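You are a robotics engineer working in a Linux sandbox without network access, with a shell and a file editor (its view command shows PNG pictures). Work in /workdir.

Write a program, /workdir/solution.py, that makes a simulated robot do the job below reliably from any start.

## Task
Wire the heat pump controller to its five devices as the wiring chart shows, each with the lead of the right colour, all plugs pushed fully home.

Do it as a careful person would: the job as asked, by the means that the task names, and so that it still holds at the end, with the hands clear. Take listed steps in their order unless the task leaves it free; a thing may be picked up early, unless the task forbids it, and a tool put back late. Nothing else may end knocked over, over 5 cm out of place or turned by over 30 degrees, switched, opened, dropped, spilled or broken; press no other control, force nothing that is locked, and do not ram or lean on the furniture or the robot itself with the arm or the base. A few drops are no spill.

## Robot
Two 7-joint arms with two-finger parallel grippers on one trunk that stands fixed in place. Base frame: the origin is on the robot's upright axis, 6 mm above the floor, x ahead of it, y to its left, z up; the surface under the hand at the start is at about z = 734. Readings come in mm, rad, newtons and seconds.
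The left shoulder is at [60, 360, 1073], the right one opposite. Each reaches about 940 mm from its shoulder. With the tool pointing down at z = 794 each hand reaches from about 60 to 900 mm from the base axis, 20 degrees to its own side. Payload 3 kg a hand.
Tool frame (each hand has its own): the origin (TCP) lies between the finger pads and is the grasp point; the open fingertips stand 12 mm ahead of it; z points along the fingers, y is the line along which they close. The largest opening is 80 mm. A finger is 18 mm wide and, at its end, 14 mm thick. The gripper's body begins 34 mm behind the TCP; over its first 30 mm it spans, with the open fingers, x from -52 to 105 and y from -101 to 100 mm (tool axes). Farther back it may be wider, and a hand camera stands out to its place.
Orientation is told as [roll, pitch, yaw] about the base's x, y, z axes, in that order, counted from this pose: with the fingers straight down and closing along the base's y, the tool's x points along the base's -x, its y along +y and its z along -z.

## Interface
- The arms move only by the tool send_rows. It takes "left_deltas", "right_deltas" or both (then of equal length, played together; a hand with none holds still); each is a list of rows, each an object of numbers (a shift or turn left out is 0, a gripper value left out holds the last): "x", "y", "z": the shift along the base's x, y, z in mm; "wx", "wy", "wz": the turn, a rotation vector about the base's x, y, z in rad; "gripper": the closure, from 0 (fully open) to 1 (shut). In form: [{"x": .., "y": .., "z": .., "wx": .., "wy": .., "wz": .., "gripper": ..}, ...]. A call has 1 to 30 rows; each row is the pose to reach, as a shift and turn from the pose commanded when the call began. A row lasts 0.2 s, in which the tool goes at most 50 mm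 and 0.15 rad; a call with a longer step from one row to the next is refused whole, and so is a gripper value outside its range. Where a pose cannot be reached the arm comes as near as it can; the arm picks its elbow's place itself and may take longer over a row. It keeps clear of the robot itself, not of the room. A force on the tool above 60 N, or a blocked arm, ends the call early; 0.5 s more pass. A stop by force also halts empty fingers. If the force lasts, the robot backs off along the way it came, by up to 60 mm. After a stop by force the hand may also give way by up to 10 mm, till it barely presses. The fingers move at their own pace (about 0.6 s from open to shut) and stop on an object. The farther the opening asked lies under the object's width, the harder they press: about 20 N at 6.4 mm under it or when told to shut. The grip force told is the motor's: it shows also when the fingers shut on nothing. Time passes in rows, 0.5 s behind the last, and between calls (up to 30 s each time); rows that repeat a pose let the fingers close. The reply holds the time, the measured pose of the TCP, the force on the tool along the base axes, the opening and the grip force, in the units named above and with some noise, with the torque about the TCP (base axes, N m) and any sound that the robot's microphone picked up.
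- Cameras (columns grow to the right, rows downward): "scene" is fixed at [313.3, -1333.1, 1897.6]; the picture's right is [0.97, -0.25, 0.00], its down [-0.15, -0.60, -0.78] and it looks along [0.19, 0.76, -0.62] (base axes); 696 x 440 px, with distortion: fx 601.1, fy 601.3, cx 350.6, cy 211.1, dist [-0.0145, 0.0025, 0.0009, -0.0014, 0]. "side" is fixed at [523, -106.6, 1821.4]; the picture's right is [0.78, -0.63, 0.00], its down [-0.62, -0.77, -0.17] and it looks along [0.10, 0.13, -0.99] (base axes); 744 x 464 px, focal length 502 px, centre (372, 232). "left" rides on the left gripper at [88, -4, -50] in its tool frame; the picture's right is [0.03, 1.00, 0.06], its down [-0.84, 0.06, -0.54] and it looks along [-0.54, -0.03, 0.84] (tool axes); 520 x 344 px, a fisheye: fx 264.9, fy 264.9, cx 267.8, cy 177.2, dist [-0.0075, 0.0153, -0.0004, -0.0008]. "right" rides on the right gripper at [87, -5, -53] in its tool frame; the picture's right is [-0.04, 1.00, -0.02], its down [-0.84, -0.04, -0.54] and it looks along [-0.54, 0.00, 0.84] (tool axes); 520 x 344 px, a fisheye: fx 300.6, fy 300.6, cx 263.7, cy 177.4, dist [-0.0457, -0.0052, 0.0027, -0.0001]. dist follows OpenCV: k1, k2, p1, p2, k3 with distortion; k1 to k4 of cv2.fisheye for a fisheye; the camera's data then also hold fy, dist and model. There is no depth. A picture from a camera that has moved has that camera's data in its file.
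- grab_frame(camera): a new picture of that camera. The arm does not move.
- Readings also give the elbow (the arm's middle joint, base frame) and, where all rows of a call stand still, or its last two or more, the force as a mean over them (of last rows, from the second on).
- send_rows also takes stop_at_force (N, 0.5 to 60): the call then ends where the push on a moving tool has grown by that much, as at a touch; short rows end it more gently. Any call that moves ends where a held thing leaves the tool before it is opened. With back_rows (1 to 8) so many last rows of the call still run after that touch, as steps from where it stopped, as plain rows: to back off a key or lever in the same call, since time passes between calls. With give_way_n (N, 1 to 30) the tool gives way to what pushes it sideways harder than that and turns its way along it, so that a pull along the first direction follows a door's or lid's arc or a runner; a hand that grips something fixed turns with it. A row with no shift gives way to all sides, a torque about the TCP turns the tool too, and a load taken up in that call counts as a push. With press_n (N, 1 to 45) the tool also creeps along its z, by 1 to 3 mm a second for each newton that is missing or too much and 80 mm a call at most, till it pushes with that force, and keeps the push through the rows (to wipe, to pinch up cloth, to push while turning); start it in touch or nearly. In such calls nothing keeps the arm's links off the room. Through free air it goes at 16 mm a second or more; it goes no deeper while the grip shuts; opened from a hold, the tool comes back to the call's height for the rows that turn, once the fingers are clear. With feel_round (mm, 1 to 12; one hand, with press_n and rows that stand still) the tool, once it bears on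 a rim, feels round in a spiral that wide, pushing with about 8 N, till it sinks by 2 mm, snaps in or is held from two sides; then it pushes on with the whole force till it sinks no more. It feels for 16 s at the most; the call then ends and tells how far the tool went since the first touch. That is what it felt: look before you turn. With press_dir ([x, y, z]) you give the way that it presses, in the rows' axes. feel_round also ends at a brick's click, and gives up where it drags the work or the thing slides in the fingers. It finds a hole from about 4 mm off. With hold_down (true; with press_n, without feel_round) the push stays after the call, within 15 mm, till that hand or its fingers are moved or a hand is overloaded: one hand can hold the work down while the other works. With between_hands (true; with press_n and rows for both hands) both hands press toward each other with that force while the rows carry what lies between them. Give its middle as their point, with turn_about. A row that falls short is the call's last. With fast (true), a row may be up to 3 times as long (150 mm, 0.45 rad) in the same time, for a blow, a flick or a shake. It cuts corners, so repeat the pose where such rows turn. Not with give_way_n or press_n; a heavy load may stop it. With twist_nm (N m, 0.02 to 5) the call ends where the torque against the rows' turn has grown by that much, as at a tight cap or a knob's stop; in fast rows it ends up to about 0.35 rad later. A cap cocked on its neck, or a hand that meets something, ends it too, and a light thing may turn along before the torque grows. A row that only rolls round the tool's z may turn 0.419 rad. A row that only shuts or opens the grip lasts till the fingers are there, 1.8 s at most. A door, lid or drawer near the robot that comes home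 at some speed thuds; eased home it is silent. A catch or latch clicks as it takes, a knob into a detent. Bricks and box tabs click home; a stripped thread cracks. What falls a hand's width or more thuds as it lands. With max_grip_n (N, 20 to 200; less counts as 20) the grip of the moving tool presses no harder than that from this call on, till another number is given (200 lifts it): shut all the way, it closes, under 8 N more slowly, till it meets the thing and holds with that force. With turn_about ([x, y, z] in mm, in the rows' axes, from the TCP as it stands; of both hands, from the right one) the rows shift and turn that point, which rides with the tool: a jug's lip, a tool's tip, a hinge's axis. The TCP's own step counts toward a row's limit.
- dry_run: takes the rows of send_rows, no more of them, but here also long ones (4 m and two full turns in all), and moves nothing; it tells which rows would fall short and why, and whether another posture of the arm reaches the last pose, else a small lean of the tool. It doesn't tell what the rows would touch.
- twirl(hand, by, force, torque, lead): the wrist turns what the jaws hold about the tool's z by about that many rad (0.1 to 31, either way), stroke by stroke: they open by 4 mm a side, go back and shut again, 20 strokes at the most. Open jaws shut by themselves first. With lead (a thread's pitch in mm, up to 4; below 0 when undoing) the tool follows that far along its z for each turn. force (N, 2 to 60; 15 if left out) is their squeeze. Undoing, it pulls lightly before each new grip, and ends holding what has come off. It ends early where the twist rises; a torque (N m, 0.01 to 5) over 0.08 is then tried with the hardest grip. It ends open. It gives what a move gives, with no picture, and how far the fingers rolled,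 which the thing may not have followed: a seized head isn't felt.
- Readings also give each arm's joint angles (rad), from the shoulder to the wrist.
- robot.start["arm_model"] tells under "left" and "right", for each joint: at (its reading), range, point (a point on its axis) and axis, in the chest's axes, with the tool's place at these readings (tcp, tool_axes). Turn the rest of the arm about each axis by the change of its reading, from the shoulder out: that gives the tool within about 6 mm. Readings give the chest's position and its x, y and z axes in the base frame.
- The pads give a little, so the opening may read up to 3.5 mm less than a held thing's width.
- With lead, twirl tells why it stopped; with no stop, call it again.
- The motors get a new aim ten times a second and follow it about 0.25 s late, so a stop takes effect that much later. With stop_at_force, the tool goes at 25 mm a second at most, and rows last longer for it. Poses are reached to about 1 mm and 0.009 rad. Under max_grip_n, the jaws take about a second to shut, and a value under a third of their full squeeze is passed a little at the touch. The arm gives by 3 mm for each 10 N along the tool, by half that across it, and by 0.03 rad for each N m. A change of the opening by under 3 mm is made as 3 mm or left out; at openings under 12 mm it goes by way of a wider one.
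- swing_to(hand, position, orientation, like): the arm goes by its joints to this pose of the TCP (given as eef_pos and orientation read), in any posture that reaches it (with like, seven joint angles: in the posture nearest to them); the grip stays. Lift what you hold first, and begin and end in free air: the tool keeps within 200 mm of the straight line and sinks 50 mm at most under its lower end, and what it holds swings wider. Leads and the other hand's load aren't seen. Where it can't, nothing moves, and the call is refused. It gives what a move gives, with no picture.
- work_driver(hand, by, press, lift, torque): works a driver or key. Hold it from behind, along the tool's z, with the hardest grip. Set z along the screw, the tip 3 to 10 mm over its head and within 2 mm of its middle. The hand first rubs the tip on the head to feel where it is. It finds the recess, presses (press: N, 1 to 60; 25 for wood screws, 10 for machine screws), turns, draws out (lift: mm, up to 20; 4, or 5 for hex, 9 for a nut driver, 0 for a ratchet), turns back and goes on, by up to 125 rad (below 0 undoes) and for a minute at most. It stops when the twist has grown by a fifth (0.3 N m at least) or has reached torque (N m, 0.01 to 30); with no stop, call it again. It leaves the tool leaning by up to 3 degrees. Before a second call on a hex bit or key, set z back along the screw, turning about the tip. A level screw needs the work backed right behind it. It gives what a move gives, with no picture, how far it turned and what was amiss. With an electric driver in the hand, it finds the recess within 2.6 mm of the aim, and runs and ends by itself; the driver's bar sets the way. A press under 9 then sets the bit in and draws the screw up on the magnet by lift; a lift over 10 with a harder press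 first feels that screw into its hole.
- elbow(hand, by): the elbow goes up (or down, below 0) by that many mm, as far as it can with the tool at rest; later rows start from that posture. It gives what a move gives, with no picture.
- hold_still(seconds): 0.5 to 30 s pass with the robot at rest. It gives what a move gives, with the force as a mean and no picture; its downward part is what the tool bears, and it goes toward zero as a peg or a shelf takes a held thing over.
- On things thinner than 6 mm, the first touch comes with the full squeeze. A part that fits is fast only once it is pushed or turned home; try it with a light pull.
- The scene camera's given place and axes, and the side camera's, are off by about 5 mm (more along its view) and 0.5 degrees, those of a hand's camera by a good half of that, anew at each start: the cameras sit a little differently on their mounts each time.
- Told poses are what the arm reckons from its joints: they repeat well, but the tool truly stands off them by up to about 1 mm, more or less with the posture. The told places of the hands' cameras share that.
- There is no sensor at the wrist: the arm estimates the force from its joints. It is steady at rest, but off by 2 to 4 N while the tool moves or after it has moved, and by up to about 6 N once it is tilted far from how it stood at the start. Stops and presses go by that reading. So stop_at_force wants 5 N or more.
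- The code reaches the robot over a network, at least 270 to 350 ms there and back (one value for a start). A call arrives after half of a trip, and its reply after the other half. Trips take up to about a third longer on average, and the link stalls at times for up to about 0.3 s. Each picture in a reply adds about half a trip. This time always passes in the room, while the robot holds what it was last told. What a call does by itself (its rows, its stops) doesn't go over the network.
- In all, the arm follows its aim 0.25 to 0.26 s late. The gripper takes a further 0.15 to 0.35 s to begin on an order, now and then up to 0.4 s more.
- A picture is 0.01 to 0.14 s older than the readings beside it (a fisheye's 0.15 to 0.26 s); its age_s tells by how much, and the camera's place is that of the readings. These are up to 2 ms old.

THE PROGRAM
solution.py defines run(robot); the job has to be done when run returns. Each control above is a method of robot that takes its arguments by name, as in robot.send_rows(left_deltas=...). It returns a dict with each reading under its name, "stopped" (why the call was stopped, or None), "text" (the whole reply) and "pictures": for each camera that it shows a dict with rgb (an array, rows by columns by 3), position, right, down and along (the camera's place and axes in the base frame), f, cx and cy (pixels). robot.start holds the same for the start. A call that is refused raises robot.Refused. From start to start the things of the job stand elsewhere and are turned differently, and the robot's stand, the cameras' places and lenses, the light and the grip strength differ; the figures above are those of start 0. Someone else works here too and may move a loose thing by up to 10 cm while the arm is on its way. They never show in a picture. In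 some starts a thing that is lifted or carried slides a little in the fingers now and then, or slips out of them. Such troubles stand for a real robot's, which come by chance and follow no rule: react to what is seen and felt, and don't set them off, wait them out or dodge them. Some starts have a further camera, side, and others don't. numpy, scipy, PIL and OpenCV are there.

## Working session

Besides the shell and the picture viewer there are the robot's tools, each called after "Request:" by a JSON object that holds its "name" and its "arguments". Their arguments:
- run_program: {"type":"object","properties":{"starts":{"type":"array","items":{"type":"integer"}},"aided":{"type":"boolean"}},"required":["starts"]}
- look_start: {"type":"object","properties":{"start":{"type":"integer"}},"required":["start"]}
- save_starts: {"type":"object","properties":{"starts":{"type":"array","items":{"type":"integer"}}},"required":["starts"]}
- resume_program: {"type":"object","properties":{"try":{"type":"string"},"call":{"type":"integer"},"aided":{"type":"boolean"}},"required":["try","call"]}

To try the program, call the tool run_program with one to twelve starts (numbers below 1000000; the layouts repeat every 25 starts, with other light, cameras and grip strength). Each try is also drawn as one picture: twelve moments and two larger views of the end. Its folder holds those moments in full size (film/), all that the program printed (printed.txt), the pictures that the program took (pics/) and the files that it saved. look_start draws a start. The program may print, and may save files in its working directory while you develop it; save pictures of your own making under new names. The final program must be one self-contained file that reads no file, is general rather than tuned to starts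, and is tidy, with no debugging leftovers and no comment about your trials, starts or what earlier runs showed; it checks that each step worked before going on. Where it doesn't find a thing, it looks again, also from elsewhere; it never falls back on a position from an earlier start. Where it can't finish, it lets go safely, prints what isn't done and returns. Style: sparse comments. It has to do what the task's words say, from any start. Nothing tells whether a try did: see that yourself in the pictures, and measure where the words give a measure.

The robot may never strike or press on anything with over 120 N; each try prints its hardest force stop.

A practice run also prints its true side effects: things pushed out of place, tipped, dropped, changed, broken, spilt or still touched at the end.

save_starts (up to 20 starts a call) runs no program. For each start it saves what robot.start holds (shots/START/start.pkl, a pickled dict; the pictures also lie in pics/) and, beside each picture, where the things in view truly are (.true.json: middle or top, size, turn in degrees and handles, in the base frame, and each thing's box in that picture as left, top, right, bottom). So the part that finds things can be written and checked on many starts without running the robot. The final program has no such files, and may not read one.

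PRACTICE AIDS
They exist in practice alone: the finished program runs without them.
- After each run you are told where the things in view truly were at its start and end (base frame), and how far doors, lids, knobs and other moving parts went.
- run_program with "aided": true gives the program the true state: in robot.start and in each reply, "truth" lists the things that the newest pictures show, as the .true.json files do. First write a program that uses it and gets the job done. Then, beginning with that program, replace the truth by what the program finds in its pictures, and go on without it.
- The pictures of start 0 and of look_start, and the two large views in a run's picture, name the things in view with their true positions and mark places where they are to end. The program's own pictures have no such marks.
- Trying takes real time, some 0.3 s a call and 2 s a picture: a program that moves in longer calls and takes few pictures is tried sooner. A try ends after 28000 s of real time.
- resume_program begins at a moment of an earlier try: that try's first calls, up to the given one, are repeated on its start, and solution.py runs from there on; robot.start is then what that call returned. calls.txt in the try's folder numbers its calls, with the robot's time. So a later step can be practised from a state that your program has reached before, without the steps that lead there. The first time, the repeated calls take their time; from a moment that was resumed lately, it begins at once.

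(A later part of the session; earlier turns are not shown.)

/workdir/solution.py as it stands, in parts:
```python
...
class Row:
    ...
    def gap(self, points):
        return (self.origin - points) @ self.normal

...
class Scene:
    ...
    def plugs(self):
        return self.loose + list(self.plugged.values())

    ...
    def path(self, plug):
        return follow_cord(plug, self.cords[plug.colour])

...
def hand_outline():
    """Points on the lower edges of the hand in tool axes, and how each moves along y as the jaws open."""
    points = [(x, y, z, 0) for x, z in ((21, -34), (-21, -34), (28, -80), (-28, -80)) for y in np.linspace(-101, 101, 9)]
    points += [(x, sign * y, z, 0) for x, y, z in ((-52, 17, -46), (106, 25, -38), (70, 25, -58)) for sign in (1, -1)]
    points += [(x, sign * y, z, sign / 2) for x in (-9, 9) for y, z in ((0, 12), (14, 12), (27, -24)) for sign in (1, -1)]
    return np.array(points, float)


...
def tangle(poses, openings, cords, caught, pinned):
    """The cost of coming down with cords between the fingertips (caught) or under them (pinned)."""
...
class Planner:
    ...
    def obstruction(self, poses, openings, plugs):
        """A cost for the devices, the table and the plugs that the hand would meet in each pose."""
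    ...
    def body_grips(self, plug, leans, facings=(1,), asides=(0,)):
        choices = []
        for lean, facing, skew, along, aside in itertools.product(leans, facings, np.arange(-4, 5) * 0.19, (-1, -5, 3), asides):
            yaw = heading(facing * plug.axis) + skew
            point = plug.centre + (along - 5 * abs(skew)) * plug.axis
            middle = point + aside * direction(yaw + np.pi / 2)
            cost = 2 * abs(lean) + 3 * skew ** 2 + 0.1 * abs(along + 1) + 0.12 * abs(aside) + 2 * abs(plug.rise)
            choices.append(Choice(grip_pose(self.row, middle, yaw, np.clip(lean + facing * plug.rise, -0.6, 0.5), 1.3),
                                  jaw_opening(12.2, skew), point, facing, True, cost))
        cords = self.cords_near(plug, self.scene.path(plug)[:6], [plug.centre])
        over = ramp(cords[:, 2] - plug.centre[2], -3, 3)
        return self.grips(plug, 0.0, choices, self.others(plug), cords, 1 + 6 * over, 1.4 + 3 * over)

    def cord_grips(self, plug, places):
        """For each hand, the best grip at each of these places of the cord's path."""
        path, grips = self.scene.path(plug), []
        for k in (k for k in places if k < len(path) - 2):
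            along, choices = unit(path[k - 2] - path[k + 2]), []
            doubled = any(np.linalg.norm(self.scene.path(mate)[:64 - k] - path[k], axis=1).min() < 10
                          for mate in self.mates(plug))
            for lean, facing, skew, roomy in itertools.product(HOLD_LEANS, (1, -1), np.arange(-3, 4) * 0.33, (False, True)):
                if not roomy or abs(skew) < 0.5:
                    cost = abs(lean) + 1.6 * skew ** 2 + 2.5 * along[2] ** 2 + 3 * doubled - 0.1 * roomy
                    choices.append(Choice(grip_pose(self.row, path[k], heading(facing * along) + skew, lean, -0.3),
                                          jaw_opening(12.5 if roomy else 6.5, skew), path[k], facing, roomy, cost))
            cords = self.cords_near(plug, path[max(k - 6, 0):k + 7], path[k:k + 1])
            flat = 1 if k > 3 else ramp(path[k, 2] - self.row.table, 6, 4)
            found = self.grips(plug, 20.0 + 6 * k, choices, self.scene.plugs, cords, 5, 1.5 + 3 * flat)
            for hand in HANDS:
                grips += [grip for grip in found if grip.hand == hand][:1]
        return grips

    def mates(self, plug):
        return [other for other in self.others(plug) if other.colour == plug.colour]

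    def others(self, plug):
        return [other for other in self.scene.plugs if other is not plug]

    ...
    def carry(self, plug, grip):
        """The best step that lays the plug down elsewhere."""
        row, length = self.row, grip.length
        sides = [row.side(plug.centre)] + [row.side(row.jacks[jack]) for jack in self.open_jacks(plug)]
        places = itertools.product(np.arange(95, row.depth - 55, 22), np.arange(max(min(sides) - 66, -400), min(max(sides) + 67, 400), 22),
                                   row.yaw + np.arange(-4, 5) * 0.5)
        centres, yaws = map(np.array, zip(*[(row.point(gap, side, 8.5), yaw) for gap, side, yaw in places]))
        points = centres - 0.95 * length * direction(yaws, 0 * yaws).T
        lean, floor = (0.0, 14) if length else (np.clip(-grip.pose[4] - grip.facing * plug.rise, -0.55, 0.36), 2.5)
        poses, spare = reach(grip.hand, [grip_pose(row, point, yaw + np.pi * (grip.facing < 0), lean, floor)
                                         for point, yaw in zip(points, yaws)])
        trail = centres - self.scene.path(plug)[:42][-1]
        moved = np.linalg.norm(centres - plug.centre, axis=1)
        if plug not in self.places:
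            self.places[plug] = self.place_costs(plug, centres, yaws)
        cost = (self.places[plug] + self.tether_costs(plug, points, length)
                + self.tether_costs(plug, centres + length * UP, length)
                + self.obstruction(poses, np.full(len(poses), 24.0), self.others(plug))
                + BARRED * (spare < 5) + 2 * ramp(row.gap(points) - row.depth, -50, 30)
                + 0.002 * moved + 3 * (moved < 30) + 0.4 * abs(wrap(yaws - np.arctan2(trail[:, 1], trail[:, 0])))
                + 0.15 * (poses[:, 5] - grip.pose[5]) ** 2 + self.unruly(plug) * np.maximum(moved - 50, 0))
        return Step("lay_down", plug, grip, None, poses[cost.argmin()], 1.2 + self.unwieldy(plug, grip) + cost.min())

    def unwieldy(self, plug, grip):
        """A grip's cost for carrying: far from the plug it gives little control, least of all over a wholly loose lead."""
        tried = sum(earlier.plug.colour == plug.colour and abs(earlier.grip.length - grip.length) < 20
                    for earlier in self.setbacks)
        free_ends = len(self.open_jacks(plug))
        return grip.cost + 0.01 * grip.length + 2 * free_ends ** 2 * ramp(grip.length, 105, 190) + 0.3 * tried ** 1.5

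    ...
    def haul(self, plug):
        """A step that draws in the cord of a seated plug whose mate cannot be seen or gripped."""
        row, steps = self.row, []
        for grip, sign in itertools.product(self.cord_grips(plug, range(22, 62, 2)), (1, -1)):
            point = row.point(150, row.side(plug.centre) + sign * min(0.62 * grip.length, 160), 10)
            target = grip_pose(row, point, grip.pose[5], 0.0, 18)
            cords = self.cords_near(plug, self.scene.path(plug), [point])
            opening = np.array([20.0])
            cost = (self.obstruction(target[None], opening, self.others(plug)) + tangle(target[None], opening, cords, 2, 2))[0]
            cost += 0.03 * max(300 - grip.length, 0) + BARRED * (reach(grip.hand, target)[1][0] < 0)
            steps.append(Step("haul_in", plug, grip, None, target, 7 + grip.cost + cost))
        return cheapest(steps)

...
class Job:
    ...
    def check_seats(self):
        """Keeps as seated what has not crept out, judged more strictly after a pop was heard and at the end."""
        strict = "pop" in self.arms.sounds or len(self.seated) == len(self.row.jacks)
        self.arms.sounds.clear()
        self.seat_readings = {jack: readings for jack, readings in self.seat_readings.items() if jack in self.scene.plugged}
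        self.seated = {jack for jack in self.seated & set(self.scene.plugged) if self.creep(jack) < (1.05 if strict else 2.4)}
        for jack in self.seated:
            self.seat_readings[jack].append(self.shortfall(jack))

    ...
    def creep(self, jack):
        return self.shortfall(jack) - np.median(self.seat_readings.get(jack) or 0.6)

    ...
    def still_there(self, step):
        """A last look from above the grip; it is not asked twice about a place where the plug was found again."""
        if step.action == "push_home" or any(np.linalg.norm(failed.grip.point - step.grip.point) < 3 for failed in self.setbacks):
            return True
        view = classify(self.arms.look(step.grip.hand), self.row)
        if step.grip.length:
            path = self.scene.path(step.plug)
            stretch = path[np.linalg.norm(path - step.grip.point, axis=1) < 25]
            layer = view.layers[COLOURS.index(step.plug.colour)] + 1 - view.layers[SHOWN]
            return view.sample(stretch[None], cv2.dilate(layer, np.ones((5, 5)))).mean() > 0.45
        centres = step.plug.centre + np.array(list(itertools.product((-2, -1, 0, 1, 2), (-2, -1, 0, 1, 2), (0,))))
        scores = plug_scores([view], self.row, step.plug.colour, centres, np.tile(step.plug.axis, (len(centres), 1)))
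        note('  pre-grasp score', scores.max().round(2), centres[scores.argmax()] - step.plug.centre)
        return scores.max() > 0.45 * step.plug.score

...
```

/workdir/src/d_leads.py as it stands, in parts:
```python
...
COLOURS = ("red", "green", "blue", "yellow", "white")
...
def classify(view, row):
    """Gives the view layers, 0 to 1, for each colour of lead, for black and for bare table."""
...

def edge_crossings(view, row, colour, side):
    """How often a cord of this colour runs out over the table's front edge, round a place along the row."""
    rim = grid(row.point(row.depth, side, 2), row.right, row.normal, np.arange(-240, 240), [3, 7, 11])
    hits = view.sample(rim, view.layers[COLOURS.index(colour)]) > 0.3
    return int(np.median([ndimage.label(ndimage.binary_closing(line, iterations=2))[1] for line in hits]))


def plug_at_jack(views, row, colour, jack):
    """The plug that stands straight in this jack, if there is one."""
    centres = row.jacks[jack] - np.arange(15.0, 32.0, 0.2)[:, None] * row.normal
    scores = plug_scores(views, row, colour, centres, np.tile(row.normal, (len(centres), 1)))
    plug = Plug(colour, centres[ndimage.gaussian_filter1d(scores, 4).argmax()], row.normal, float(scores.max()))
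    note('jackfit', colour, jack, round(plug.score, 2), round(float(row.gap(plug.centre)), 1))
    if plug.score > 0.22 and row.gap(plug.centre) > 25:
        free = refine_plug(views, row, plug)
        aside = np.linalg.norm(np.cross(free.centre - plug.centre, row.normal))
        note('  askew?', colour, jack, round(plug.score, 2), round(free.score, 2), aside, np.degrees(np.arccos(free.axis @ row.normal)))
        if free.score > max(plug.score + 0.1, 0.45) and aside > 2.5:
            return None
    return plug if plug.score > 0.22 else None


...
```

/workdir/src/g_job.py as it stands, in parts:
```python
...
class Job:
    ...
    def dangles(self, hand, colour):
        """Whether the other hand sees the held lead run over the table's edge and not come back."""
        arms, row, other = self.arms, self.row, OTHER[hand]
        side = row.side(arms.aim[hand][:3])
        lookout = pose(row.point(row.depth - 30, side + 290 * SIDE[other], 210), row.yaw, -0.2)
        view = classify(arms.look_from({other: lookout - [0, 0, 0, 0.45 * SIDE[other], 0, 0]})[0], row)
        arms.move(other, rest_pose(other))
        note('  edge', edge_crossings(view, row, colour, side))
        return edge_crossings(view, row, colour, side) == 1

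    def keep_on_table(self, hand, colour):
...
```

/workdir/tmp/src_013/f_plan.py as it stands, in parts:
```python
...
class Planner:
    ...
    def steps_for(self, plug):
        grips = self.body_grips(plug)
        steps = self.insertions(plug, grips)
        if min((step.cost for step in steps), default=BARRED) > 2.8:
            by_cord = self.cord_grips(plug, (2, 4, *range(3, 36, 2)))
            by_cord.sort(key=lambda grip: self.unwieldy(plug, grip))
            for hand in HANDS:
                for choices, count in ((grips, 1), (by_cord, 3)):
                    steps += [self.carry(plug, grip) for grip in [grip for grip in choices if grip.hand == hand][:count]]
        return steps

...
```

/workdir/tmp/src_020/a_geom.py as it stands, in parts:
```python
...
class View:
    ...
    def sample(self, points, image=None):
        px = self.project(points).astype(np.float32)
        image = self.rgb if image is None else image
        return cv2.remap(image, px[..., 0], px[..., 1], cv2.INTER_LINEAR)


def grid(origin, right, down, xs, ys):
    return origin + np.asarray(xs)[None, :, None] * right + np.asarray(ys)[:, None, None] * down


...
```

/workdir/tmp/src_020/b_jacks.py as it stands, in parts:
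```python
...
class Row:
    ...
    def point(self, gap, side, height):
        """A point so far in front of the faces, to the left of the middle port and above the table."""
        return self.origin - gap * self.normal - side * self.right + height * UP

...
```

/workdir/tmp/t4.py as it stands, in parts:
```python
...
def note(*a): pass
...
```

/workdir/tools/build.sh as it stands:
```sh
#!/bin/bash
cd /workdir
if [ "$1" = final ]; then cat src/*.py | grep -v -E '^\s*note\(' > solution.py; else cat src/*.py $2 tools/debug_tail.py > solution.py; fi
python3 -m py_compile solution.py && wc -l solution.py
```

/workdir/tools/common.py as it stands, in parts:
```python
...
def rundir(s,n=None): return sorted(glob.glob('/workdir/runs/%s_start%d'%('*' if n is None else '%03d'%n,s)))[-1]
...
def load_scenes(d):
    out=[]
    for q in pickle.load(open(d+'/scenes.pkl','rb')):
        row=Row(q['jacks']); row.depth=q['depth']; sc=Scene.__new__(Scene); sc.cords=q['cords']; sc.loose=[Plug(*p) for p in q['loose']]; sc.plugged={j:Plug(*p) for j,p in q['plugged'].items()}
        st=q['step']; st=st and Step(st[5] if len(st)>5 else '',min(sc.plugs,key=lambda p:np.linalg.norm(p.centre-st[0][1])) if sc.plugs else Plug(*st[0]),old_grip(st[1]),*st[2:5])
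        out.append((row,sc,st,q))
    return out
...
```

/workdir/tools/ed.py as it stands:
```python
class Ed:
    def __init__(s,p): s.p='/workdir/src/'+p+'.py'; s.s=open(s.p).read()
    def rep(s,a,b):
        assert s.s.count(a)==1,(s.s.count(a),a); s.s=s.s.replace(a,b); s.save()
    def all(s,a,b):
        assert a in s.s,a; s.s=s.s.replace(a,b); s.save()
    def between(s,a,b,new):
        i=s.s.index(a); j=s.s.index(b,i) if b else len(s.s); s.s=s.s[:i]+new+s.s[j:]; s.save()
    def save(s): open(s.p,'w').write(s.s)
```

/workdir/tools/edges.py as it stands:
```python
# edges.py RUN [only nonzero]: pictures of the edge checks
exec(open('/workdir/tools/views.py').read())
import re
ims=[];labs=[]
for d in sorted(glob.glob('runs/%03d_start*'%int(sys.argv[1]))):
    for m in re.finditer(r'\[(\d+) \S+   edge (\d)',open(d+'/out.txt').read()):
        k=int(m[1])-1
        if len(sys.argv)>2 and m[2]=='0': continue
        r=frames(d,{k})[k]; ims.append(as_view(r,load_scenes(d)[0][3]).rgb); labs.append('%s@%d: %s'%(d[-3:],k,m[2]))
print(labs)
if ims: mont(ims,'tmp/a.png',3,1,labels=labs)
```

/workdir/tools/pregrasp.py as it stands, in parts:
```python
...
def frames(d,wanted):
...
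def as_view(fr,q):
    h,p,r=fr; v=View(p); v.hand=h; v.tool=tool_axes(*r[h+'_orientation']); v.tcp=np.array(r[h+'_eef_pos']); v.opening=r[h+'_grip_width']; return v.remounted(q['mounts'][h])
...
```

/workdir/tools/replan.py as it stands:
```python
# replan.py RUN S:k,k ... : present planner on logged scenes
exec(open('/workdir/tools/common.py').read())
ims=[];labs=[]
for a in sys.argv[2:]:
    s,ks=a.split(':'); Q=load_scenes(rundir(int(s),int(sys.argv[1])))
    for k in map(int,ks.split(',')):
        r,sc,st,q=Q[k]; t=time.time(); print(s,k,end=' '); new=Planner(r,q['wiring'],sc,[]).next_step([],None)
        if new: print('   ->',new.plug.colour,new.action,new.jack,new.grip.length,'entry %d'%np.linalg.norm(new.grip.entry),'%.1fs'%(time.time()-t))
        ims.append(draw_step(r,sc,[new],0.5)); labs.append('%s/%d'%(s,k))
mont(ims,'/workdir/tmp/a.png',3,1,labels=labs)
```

View /workdir/tmp/a.png

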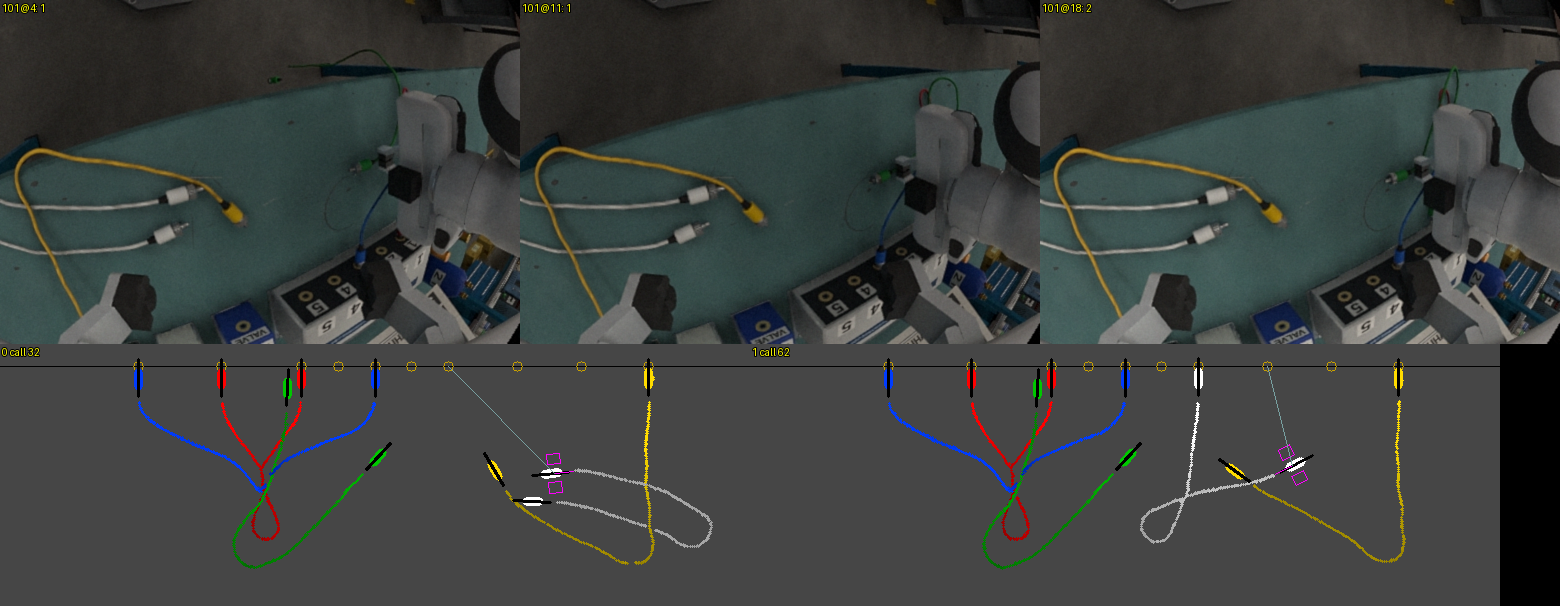

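```bash
cd /workdir && python3 - <<'E'
exec(open('/workdir/tools/ed.py').read())
e=Ed('d_leads')
e.between('def edge_crossings(','def plug_at_jack(','''def runs_over_edge(view, row, colour, side):
    """Whether a cord leaves the table's front edge, near a place along the row, and does not come back."""
    rim = grid(row.point(row.depth, side, 2), row.right, row.normal, np.arange(-240, 240), [-7, 3, 7, 11])
    hits = view.sample(rim, view.layers[COLOURS.index(colour)]) > 0.25
    beyond, *before = (ndimage.label(ndimage.binary_closing(line, iterations=2))[1] for line in hits)
    note('  edge', int(beyond > 0 and np.median(before) == 1), beyond, before)
    return beyond > 0 and np.median(before) == 1


''')
e=Ed('g_job')
e.rep('''        """Whether the other hand sees the held lead run over the table's edge and not come back."""
''','''        """Looks along the table's edge with the other hand."""
''')
e.rep('''        note('  edge', edge_crossings(view, row, colour, side))
        return edge_crossings(view, row, colour, side) == 1
''','''        return runs_over_edge(view, row, colour, side)
''')
E
cat > tmp/t5.py <<'E'
exec(open('/workdir/tools/views.py').read())
d=rundir(101,24); row,_,_,q=load_scenes(d)[0]
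for k,r in frames(d,{4,11,18}).items():
    v=classify(as_view(r,q),row); print(k)
    for c in COLOURS: runs_over_edge(v,row,c,68)
E
python3 tmp/t5.py | tr '\n' ';'; echo; cat src/b_jacks.py src/c_chart.py; cat src/*.py | grep -v -E '^\s*note\(' | awk 'length>120{print length": "$0}'
```

```text
4;  edge 0 0 [0, 0, 0];  edge 1 1 [1, 1, 1];  edge 0 0 [0, 0, 0];  edge 0 0 [0, 0, 0];  edge 0 0 [0, 0, 0];11;  edge 0 0 [0, 0, 0];  edge 0 0 [1, 1, 2];  edge 0 1 [0, 0, 0];  edge 0 0 [0, 0, 0];  edge 0 0 [0, 0, 0];18;  edge 0 0 [0, 0, 0];  edge 0 1 [2, 2, 2];  edge 0 3 [0, 0, 0];  edge 0 0 [0, 0, 0];  edge 0 0 [0, 0, 0];


# ---------------------------------------------------------------- jacks

RING_OUTER, RING_INNER = 9.2, 4.6
PORT_PITCH = 48.0
JACK_HEIGHT = 43.7


def face_axes(yaw):
    """Inward normal and rightward axis of an upright face."""
    return direction(yaw), direction(yaw - np.pi / 2)


def ring_score(patch):
    """How much each pixel of a 1 mm grid looks like the middle of a gold ring with a dark core."""
    p = np.log(patch.astype(np.float32) + 12)
    light = cv2.GaussianBlur((p[..., 0] + p[..., 1]) / 2, (0, 0), 0.7)
    gold = light - cv2.GaussianBlur(p[..., 2], (0, 0), 0.7)
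    inner, outer = [], []
    for a in np.arange(8) * np.pi / 4:
        on, off = ((round(r * np.sin(a)), round(r * np.cos(a))) for r in (7.0, 12.0))
        inner.append(np.roll(light, on, (0, 1)) - light)
        outer.append(np.roll(gold, on, (0, 1)) - np.roll(gold, off, (0, 1)))
    inner, outer = np.sort(inner, 0)[1], np.sort(outer, 0)[1]
    return np.sqrt(np.clip(inner / 0.5, 0, 1) * np.clip(outer / 0.25, 0, 1))


def fit_ring(view, point, yaw, reach=6):
    """The ring near a point, in one picture: its middle pixel, or None."""
    normal, right = face_axes(yaw)
    sight = unit(point - view.pos)
    if sight @ normal < 0.3:
        return None
    span = np.arange(-reach - 14.0, reach + 15.0)
    score = ring_score(view.sample(grid(point, right, UP, span, span)))[14:-14, 14:-14]
    score = cv2.GaussianBlur(score, (0, 0), 0.8)
    j, i = np.unravel_index(score.argmax(), score.shape)
    if score[j, i] < 0.2:
        return None
    middle = point + (i - reach) * right + (j - reach) * UP
    corners = view.project(grid(middle, right, UP, [-12, 12], [-12, 12])).reshape(-1, 2)
    low, high = np.floor(corners.min(0)).astype(int), np.ceil(corners.max(0)).astype(int) + 1
    if low.min() < 0 or high[0] > view.width or high[1] > view.height:
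        return None
    pixels = np.stack(np.meshgrid(np.arange(low[0] - 3, high[0] + 3), np.arange(low[1] - 3, high[1] + 3)), -1)
    flat = (view.on_plane(pixels, middle, normal) - middle) @ np.stack([right, UP], 1)
    used = np.linalg.norm(flat, axis=-1)[3:-3, 3:-3] < 12.0
    seen = view.rgb[low[1]:high[1], low[0]:high[0]][used].astype(float)
    soft = 0.3 * np.linalg.norm(middle - view.pos) / view.focal[0]
    if len(seen) < 60:
        return None

    def misfit(q):
        r = np.linalg.norm(flat - q[:2], axis=-1)
        discs = [cv2.GaussianBlur(np.tanh((size * q[2] - r) / (2 * soft)), (7, 7), 0.6)[3:-3, 3:-3][used]
                 for size in (RING_OUTER, RING_INNER, 0.55 * RING_INNER)]
        basis = np.stack(discs + [np.ones(len(seen))], 1)
        return (seen - basis @ np.linalg.lstsq(basis, seen, rcond=None)[0]).ravel()

    fit = least_squares(misfit, [0, 0, 1.0], bounds=([-3, -3, 0.7], [3, 3, 1.3]), x_scale=[1, 1, 0.1], max_nfev=15)
    quality = 1 - (fit.fun ** 2).sum() / ((seen - seen.mean(0)) ** 2).sum()
    if quality < 0.82 or abs(fit.x[2] - 1) > 0.2:
        return None
    return view.project(middle + fit.x[0] * right + fit.x[1] * UP)


def spot_rings(view):
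    """Rings in one picture, as points whose distance is only a guess from their size."""
    spots = []
    for depth in 90 * 1.2 ** np.arange(10):
        ys = np.arange(-1.0, 1.0, 1 / (200 + depth)) * (200 + depth)
        zs = np.arange(700.0, 880.0) - view.pos[2]
        points = grid(view.pos + [depth, 0, 0], direction(np.pi / 2), UP, ys, zs)
        score = cv2.GaussianBlur(ring_score(view.sample(points)), (0, 0), 1.2)
        peaks = (score > 0.3) & (score == cv2.dilate(score, np.ones((15, 15))))
        spots += [(score[j, i], points[j, i]) for j, i in np.argwhere(peaks)]
    found = []
    for _, point in sorted(spots, key=lambda spot: -spot[0])[:80]:
        if all(unit(point - view.pos) @ unit(other - view.pos) < np.cos(0.02) for other in found):
            pixel = fit_ring(view, point, 0.0, 2)
            if pixel is not None:
                found.append(view.on_plane(pixel, point, direction(0)))
    return found


def find_jacks(views):
    """Rings on which several pictures agree and that stand in one row, from left to right."""
    spots = [(k, view.pos, point) for k, view in enumerate(views) for point in view.rings]
    if len(spots) < 4:
        return np.zeros((0, 3))
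    owner, origins, guesses = map(np.array, zip(*spots))
    rays, ranges = unit(guesses - origins), np.linalg.norm(guesses - origins, axis=1)
    offers = []
    for pair in map(list, itertools.combinations(range(len(spots)), 2)):
        if rays[pair[0]] @ rays[pair[1]] < np.cos(0.25) and np.linalg.norm(np.subtract(*guesses[pair])) < 120:
            point = meet(origins[pair], rays[pair])
            miss = np.linalg.norm(np.cross(point - origins, rays), axis=1)
            agree = (miss < 8) & (abs(np.linalg.norm(point - origins, axis=1) / ranges - 1) < 0.25)
            offers.append((len(set(owner[agree])) - miss[agree].sum() / 16, agree))
    taken, points = np.zeros(len(spots), bool), []
    for _, agree in sorted(offers, key=lambda offer: -offer[0]):
        if len(set(owner[agree])) >= 2 and not (agree & taken).any():
            taken |= agree
            point = meet(origins[agree], rays[agree])
            if all(np.linalg.norm(point - other) > 25 for other in points):
                points.append(point)
    points, best = np.reshape(points, (-1, 3)), np.zeros((0, 3))
    for a, b in itertools.combinations(points, 2):
        line = points[np.linalg.norm(np.cross(points - a, unit(b - a)), axis=1) < 15]
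        best = line if len(line) > len(best) else best
    return best[np.argsort(-best[:, 1])]


def row_yaw(jacks):
    return -float(np.arctan(np.polyfit(jacks[:, 1], jacks[:, 0], 1)[0]))


def calibrate(views, jacks):
    """Adjusts the jacks and the mounts of both hand cameras until all pictures agree."""
    yaw = row_yaw(jacks)
    sights = []
    for view in views:
        pixels = {j: fit_ring(view, jack, yaw, 8) for j, jack in enumerate(jacks)}
        seen = [j for j in pixels if pixels[j] is not None]
        if seen:
            sights.append((view, seen, np.array([pixels[j] for j in seen])))

    def misfit(q):
        mounts, points = dict(zip(HANDS, q[:12].reshape(2, 6))), q[12:].reshape(-1, 3)
        parts = [(view.remounted(mounts[view.hand]).project(points[seen]) - pixels).ravel() / 0.4
                 for view, seen, pixels in sights]
        return np.concatenate(parts + [q[:12] / np.tile([3, 3, 3, 6, 6, 6], 2), (points - jacks).ravel() / 30])

    q = least_squares(misfit, np.r_[np.zeros(12), jacks.ravel()], loss="soft_l1").x
    counts = np.bincount([j for _, seen, _ in sights for j in seen], minlength=len(jacks))
    return dict(zip(HANDS, q[:12].reshape(2, 6))), q[12:].reshape(-1, 3)[counts >= 3]


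class Row:
    """The line of jacks: the controller's ports and the devices beside it."""

    def __init__(self, jacks):
        self.jacks = jacks
        self.yaw = row_yaw(jacks)
        self.normal, self.right = face_axes(self.yaw)
        spans = np.linalg.norm(jacks[4:] - jacks[:-4], axis=1)
        first = int(spans.argmin())
        self.ports = list(range(first, first + 5))
        self.devices = [j for j in range(len(jacks)) if j not in self.ports]
        self.scale = float(np.clip(spans[first] / 4 / PORT_PITCH, 0.9, 1.1))
        self.table = float(jacks[:, 2].mean() - JACK_HEIGHT * self.scale)
        self.depth = None

    @property
    def origin(self):
        return np.r_[self.jacks[self.ports[2], :2], self.table]

    def point(self, gap, side, height):
        """A point so far in front of the faces, to the left of the middle port and above the table."""
        return self.origin - gap * self.normal - side * self.right + height * UP

    def gap(self, points):
        return (self.origin - points) @ self.normal

    def side(self, points):
        return (self.origin - points) @ self.right

    def blocks(self):
        """The controller, the devices and what may stand beside them, as (side, half width, height, gap)."""
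        blocks = [(0.0, 132, 92, 1), (700, 300, 250, -15), (-700, 300, 250, -15)]
        for middle in self.side(self.jacks[self.devices]):
            blocks += [(middle, 32, 78, 1), (middle, 38, 140, -28)]
        return np.array(blocks) * [1, self.scale, self.scale, 1]

    def corners(self):
        return np.array([self.point(front, middle + sign * half, top - below)
                         for middle, half, top, front in self.blocks() for sign in (1, -1) for below in (0, 25)])

    def clearance(self, points):
        """How far the points are from the blocks; below 0 inside them."""
        gap, side, height = self.gap(points), self.side(points), points[..., 2] - self.table
        return np.min([np.maximum(np.maximum(gap - front, abs(side - middle) - half), height - top)
                       for middle, half, top, front in self.blocks()], 0)


# ---------------------------------------------------------------- chart

INK_HUES = {"red": 0, "yellow": 48, "green": 135, "blue": 220}


def label_pictures(views, row, middle, half_width, half_height):
    """A label on a face, seen straight on at 2 px a mm, from the pictures that show it largest."""
    xs, ys = (np.arange(-size, size, 0.5) * row.scale for size in (half_width, half_height))
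    points, patches = grid(middle, row.right, -UP, xs, ys), []
    for view in views:
        corners = view.project(points[[0, 0, -1, -1], [0, -1, -1, 0]]).astype(np.float32)
        if (corners > 0).all() and (corners < [view.width, 0.66 * view.height]).all():
            patches.append((cv2.contourArea(corners), view.sample(points).astype(np.float32).max(-1)))
    return [patch for _, patch in sorted(patches, key=lambda patch: -patch[0])[:3]]


def lettering(strip):
    """The white letters of a dark box, as dark letters with a narrow margin."""
    grey = strip.mean(-1)
    ground, ink = np.percentile(grey, [20, 97])
    rows, columns = np.nonzero(grey > (ground + ink) / 2 - 1e-3)
    letters = grey[rows.min():rows.max() + 1, columns.min():columns.max() + 1]
    return -np.pad(letters, len(letters) // 8, constant_values=ground)


def likeness(letters, patches):
    scores = [0.0, 0.0]
    for patch in patches:
        best = 0.0
        for height, stretch in itertools.product(range(14, len(patch) - 3), (0.97, 1.03)):
            width = round(height * stretch * letters.shape[1] / letters.shape[0])
            if max(width, height) > 0.35 * patch.shape[1] and width < patch.shape[1]:
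                template = cv2.resize(letters, (width, height), interpolation=cv2.INTER_AREA)
                best = max(best, cv2.matchTemplate(patch, template, cv2.TM_CCOEFF_NORMED).max())
        scores.append(best)
    return np.mean(sorted(scores)[-2:])


def line_colour(strip):
    profile = np.median(strip, 1) / np.percentile(strip, 85, axis=(0, 1))
    ink = profile[np.argmax(np.ptp(profile, axis=1))]
    if np.ptp(ink) < 0.12:
        return "white"
    hue = cv2.cvtColor(np.float32([[ink]]), cv2.COLOR_RGB2HSV)[0, 0, 0]
    return min(INK_HUES, key=lambda name: abs(wrap(np.radians(hue - INK_HUES[name]))))


def chart_lines(view, row):
    """Each line of the chart in one picture: its digit, the colour of its lead and its device name."""
    tops, digit, line, name = 6 + 35 * np.arange(5), (8, 45), (45, 226), (226, 352)
    layout = np.ones((178, 359), np.float32)
    for top, (left, right) in itertools.product(tops, (digit, name)):
        layout[top:top + 29, left:right] = 0
        layout[top + 5:top + 24, left + 11:right - 11] = 0.4
    xs, ys = np.arange(-330, 330, 0.5), np.arange(-180, 180, 0.5)
    rgb = view.sample(grid(row.point(-150, 0, 200), row.right, -direction(row.yaw, 1.14), xs, ys)).astype(np.float32)
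    grey = cv2.blur(rgb.mean(-1), (3, 3))[::2, ::2].copy()
    matches = []
    for size in 1.03 ** np.arange(-8, 9):
        _, score, _, corner = cv2.minMaxLoc(cv2.matchTemplate(
            grey, cv2.resize(layout, None, fx=size, fy=size), cv2.TM_CCOEFF_NORMED))
        matches.append((score, size, corner))
    _, size, (x, y) = max(matches)
    try:
        score, warp = cv2.findTransformECC(layout, grey, np.float32([[size, 0, x], [0, size, y], [0, 0, 1]]),
                                           cv2.MOTION_HOMOGRAPHY, (3, 60, 1e-5), None, 7)
    except cv2.error:
        return []
    if score < 0.5:
        return []
    double = np.diag([2.0, 2.0, 1.0])
    flat = cv2.warpPerspective(rgb, double @ np.linalg.inv(double @ warp), (2 * 359, 2 * 178))

    def cell(top, span):
        return flat[2 * top + 6:2 * top + 53, 2 * span[0] + 7:2 * span[1] - 7]

    return [(lettering(cell(top, digit)), line_colour(cell(top, line)), lettering(cell(top, name))) for top in tops]


def read_chart(views, row):
    """The port and the device's jack for each colour, or None where the chart cannot be read."""
    labels = ([label_pictures(views, row, row.jacks[j] + 27 * row.scale * UP, 13, 13) for j in row.ports],
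              [label_pictures(views, row, row.jacks[j] + 21.5 * row.scale * UP, 28, 10) for j in row.devices])
    readings = []
    for view in sorted(views, key=lambda view: -view.axes[2, 2])[:2]:
        lines = chart_lines(view, row)
        if len({colour for _, colour, _ in lines}) == 5:
            digits, colours, names = zip(*lines)
            tables = [np.array([[likeness(letters, label) for label in shown] for letters in written])
                      for written, shown in zip((digits, names), labels)]
            ports, devices = (linear_sum_assignment(-table)[1] for table in tables)
            score = min(tables[0][range(5), ports].mean(), tables[1][range(5), devices].mean())
            note('chart', colours, ports, devices, tables[0][range(5), ports], tables[1][range(5), devices], np.sort(tables[1])[:, -2])
            readings.append((score, {colour: (row.ports[port], row.devices[device])
                                     for colour, port, device in zip(colours, ports, devices)}))
    score, wiring = max(readings, key=lambda reading: reading[0], default=(0, None))
    return wiring if score > 0.62 else None
122:     r, g, b = np.log((cv2.GaussianBlur(np.float32(view.rgb), (0, 0), 0.6) + 8) / np.float32(table + 8)).transpose(2, 0, 1)
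121:     points = [(x, y, z, 0) for x, z in ((21, -34), (-21, -34), (28, -80), (-28, -80)) for y in np.linspace(-101, 101, 9)]
122:     points += [(x, sign * y, z, sign / 2) for x in (-9, 9) for y, z in ((0, 12), (14, 12), (27, -24)) for sign in (1, -1)]
122:         radii = np.r_[np.tile([3, 4, 7, 7, 7, 7, 7.7, 7, 3, 2], len(plugs)), np.tile(np.linspace(-10, 2, 10), len(stubs))]
130:             grips += [Grip(hand, turned[k], choices.opening[k], entries[k], choices.point[k], length, choices.facing[k], total[k])
128:         for lean, facing, skew, along, aside in itertools.product(leans, facings, np.arange(-4, 5) * 0.19, (-1, -5, 3), asides):
124:             for lean, facing, skew, roomy in itertools.product(HOLD_LEANS, (1, -1), np.arange(-3, 4) * 0.33, (False, True)):
122:         """A cost for how much a step would disturb the lead's other plug, or put loose plugs in the shade of this one."""
139:         places = itertools.product(np.arange(95, row.depth - 55, 22), np.arange(max(min(sides) - 66, -400), min(max(sides) + 67, 400), 22),
123:         """A grip's cost for carrying: far from the plug it gives little control, least of all over a wholly loose lead."""
121:             by_cord = sorted(self.cord_grips(plug, (2, 4, *range(3, 36, 2))), key=lambda grip: self.unwieldy(plug, grip))
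127:             cost = (self.obstruction(target[None], opening, self.others(plug)) + tangle(target[None], opening, cords, 2, 2))[0]
121:             urgency = 12 if row.gap(self.scene.path(step.plug)[-1]) > row.depth - 15 and not self.mates(step.plug) else 0
124:         self.seat_readings = {jack: readings for jack, readings in self.seat_readings.items() if jack in self.scene.plugged}
126:         self.seated = {jack for jack in self.seated & set(self.scene.plugged) if self.creep(jack) < (1.05 if strict else 2.4)}
130:         if step.action == "push_home" or any(np.linalg.norm(failed.grip.point - step.grip.point) < 3 for failed in self.setbacks):
```

```bash
cd /workdir && python3 - <<'E'
exec(open('/workdir/tools/ed.py').read())
e=Ed('d_leads')
e.rep('''    r, g, b = np.log((cv2.GaussianBlur(np.float32(view.rgb), (0, 0), 0.6) + 8) / np.float32(table + 8)).transpose(2, 0, 1)
''','''    smooth = cv2.GaussianBlur(np.float32(view.rgb), (0, 0), 0.6)
    r, g, b = np.log((smooth + 8) / np.float32(table + 8)).transpose(2, 0, 1)
''')
e=Ed('f_plan')
e.between('    points = [(x, y, z, 0) for x, z in','    return np.array(points, float)','''    points = [(x, y, z, 0) for x, z in ((21, -34), (-21, -34), (28, -80), (-28, -80))
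              for y in np.linspace(-101, 101, 9)]
    for sign in (1, -1):
        points += [(x, sign * y, z, 0) for x, y, z in ((-52, 17, -46), (106, 25, -38), (70, 25, -58))]
        points += [(x, sign * y, z, sign / 2) for x in (-9, 9) for y, z in ((0, 12), (14, 12), (27, -24))]
''')
e.rep("len(plugs)), np.tile(np.linspace(-10, 2, 10)","len(plugs)),\n                      np.tile(np.linspace(-10, 2, 10)")
e.rep('''length, choices.facing[k], total[k])
                      for k in''','''length,
                           choices.facing[k], total[k]) for k in''')
e.rep('''        choices = []
        for lean, facing, skew, along, aside in itertools.product(leans, facings, np.arange(-4, 5) * 0.19, (-1, -5, 3), asides):''','''        choices, skews = [], np.arange(-4, 5) * 0.19
        for lean, facing, skew, along, aside in itertools.product(leans, facings, skews, (-1, -5, 3), asides):''')
e.rep("path, grips = self.scene.path(plug), []","path, grips, skews = self.scene.path(plug), [], np.arange(-3, 4) * 0.33")
e.rep("(1, -1), np.arange(-3, 4) * 0.33, (False, True))","(1, -1), skews, (False, True))")
e.rep("A cost for how much a step would disturb the lead's other plug, or put loose plugs in the shade of this one.","A cost for how much a step would disturb the lead's other plug, or bar the way to loose plugs.")
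e.between("        places = itertools.product(np.arange(95,","        centres, yaws = map","""        lanes = np.arange(max(min(sides) - 66, -400), min(max(sides) + 67, 400), 22)
        places = itertools.product(np.arange(95, row.depth - 55, 22), lanes, row.yaw + np.arange(-4, 5) * 0.5)
""")
e.rep("A grip's cost for carrying: far from the plug it gives little control, least of all over a wholly loose lead.","A grip's cost for carrying: far from the plug it gives little control, above all of a wholly loose lead.")
e.rep('''            by_cord = sorted(self.cord_grips(plug, (2, 4, *range(3, 36, 2))), key=lambda grip: self.unwieldy(plug, grip))
''','''            by_cord = self.cord_grips(plug, (2, 4, *range(3, 36, 2)))
            by_cord.sort(key=lambda grip: self.unwieldy(plug, grip))
''')
e.rep('''            opening = np.array([20.0])
            cost = (self.obstruction(target[None], opening, self.others(plug)) + tangle(target[None], opening, cords, 2, 2))[0]
''','''            release = target[None], np.array([20.0])
            cost = (self.obstruction(*release, self.others(plug)) + tangle(*release, cords, 2, 2))[0]
''')
e.rep('''            urgency = 12 if row.gap(self.scene.path(step.plug)[-1]) > row.depth - 15 and not self.mates(step.plug) else 0
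''','''            over_edge = row.gap(self.scene.path(step.plug)[-1]) > row.depth - 15
            urgency = 12 if over_edge and not self.mates(step.plug) else 0
''')
e=Ed('g_job')
e.between("        self.seat_readings = {jack: readings for","        for jack in self.seated:","""        plugged = set(self.scene.plugged)
        self.seat_readings = {jack: readings for jack, readings in self.seat_readings.items() if jack in plugged}
        self.seated = {jack for jack in self.seated & plugged if self.creep(jack) < (1.05 if strict else 2.4)}
""")
e.rep('''        if step.action == "push_home" or any(np.linalg.norm(failed.grip.point - step.grip.point) < 3 for failed in self.setbacks):
''','''        found_again = any(np.linalg.norm(failed.grip.point - step.grip.point) < 3 for failed in self.setbacks)
        if found_again or step.action == "push_home":
''')
e.rep("A last look from above the grip; it is not asked twice about a place where the plug was found again.","A last look from above the grip, in case the lead has been moved meanwhile.")
E
cat src/*.py | grep -v -E '^\s*note\(' | awk 'length>120{print length": "$0}'; python3 tools/replan.py 20 114:14 110:11; tools/build.sh final; python3 -m pyflakes solution.py 2>&1 | head; tools/build.sh debug; cp -r src tmp/src_025
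```

```text
114 14 options 
110 11 options bP3.6/2.5 wL38:3.3/2.3
   -> white lay_down None 38.0 entry 0 1.0s
1628 solution.py
python3.13: No module named pyflakes
1681 solution.py
```

```bash
cd /workdir && ls && wc -l src/*.py solution.py && cat tools/build.sh
```

```text
__pycache__
pics
runs
shots
solution.py
src
start0
tmp
tools
   117 src/a_geom.py
   184 src/b_jacks.py
    99 src/c_chart.py
   315 src/d_leads.py
   141 src/e_arms.py
   372 src/f_plan.py
   417 src/g_job.py
  1681 solution.py
  3326 total
#!/bin/bash
cd /workdir
if [ "$1" = final ]; then cat src/*.py | grep -v -E '^\s*note\(' > solution.py; else cat src/*.py $2 tools/debug_tail.py > solution.py; fi
python3 -m py_compile solution.py && wc -l solution.py
```

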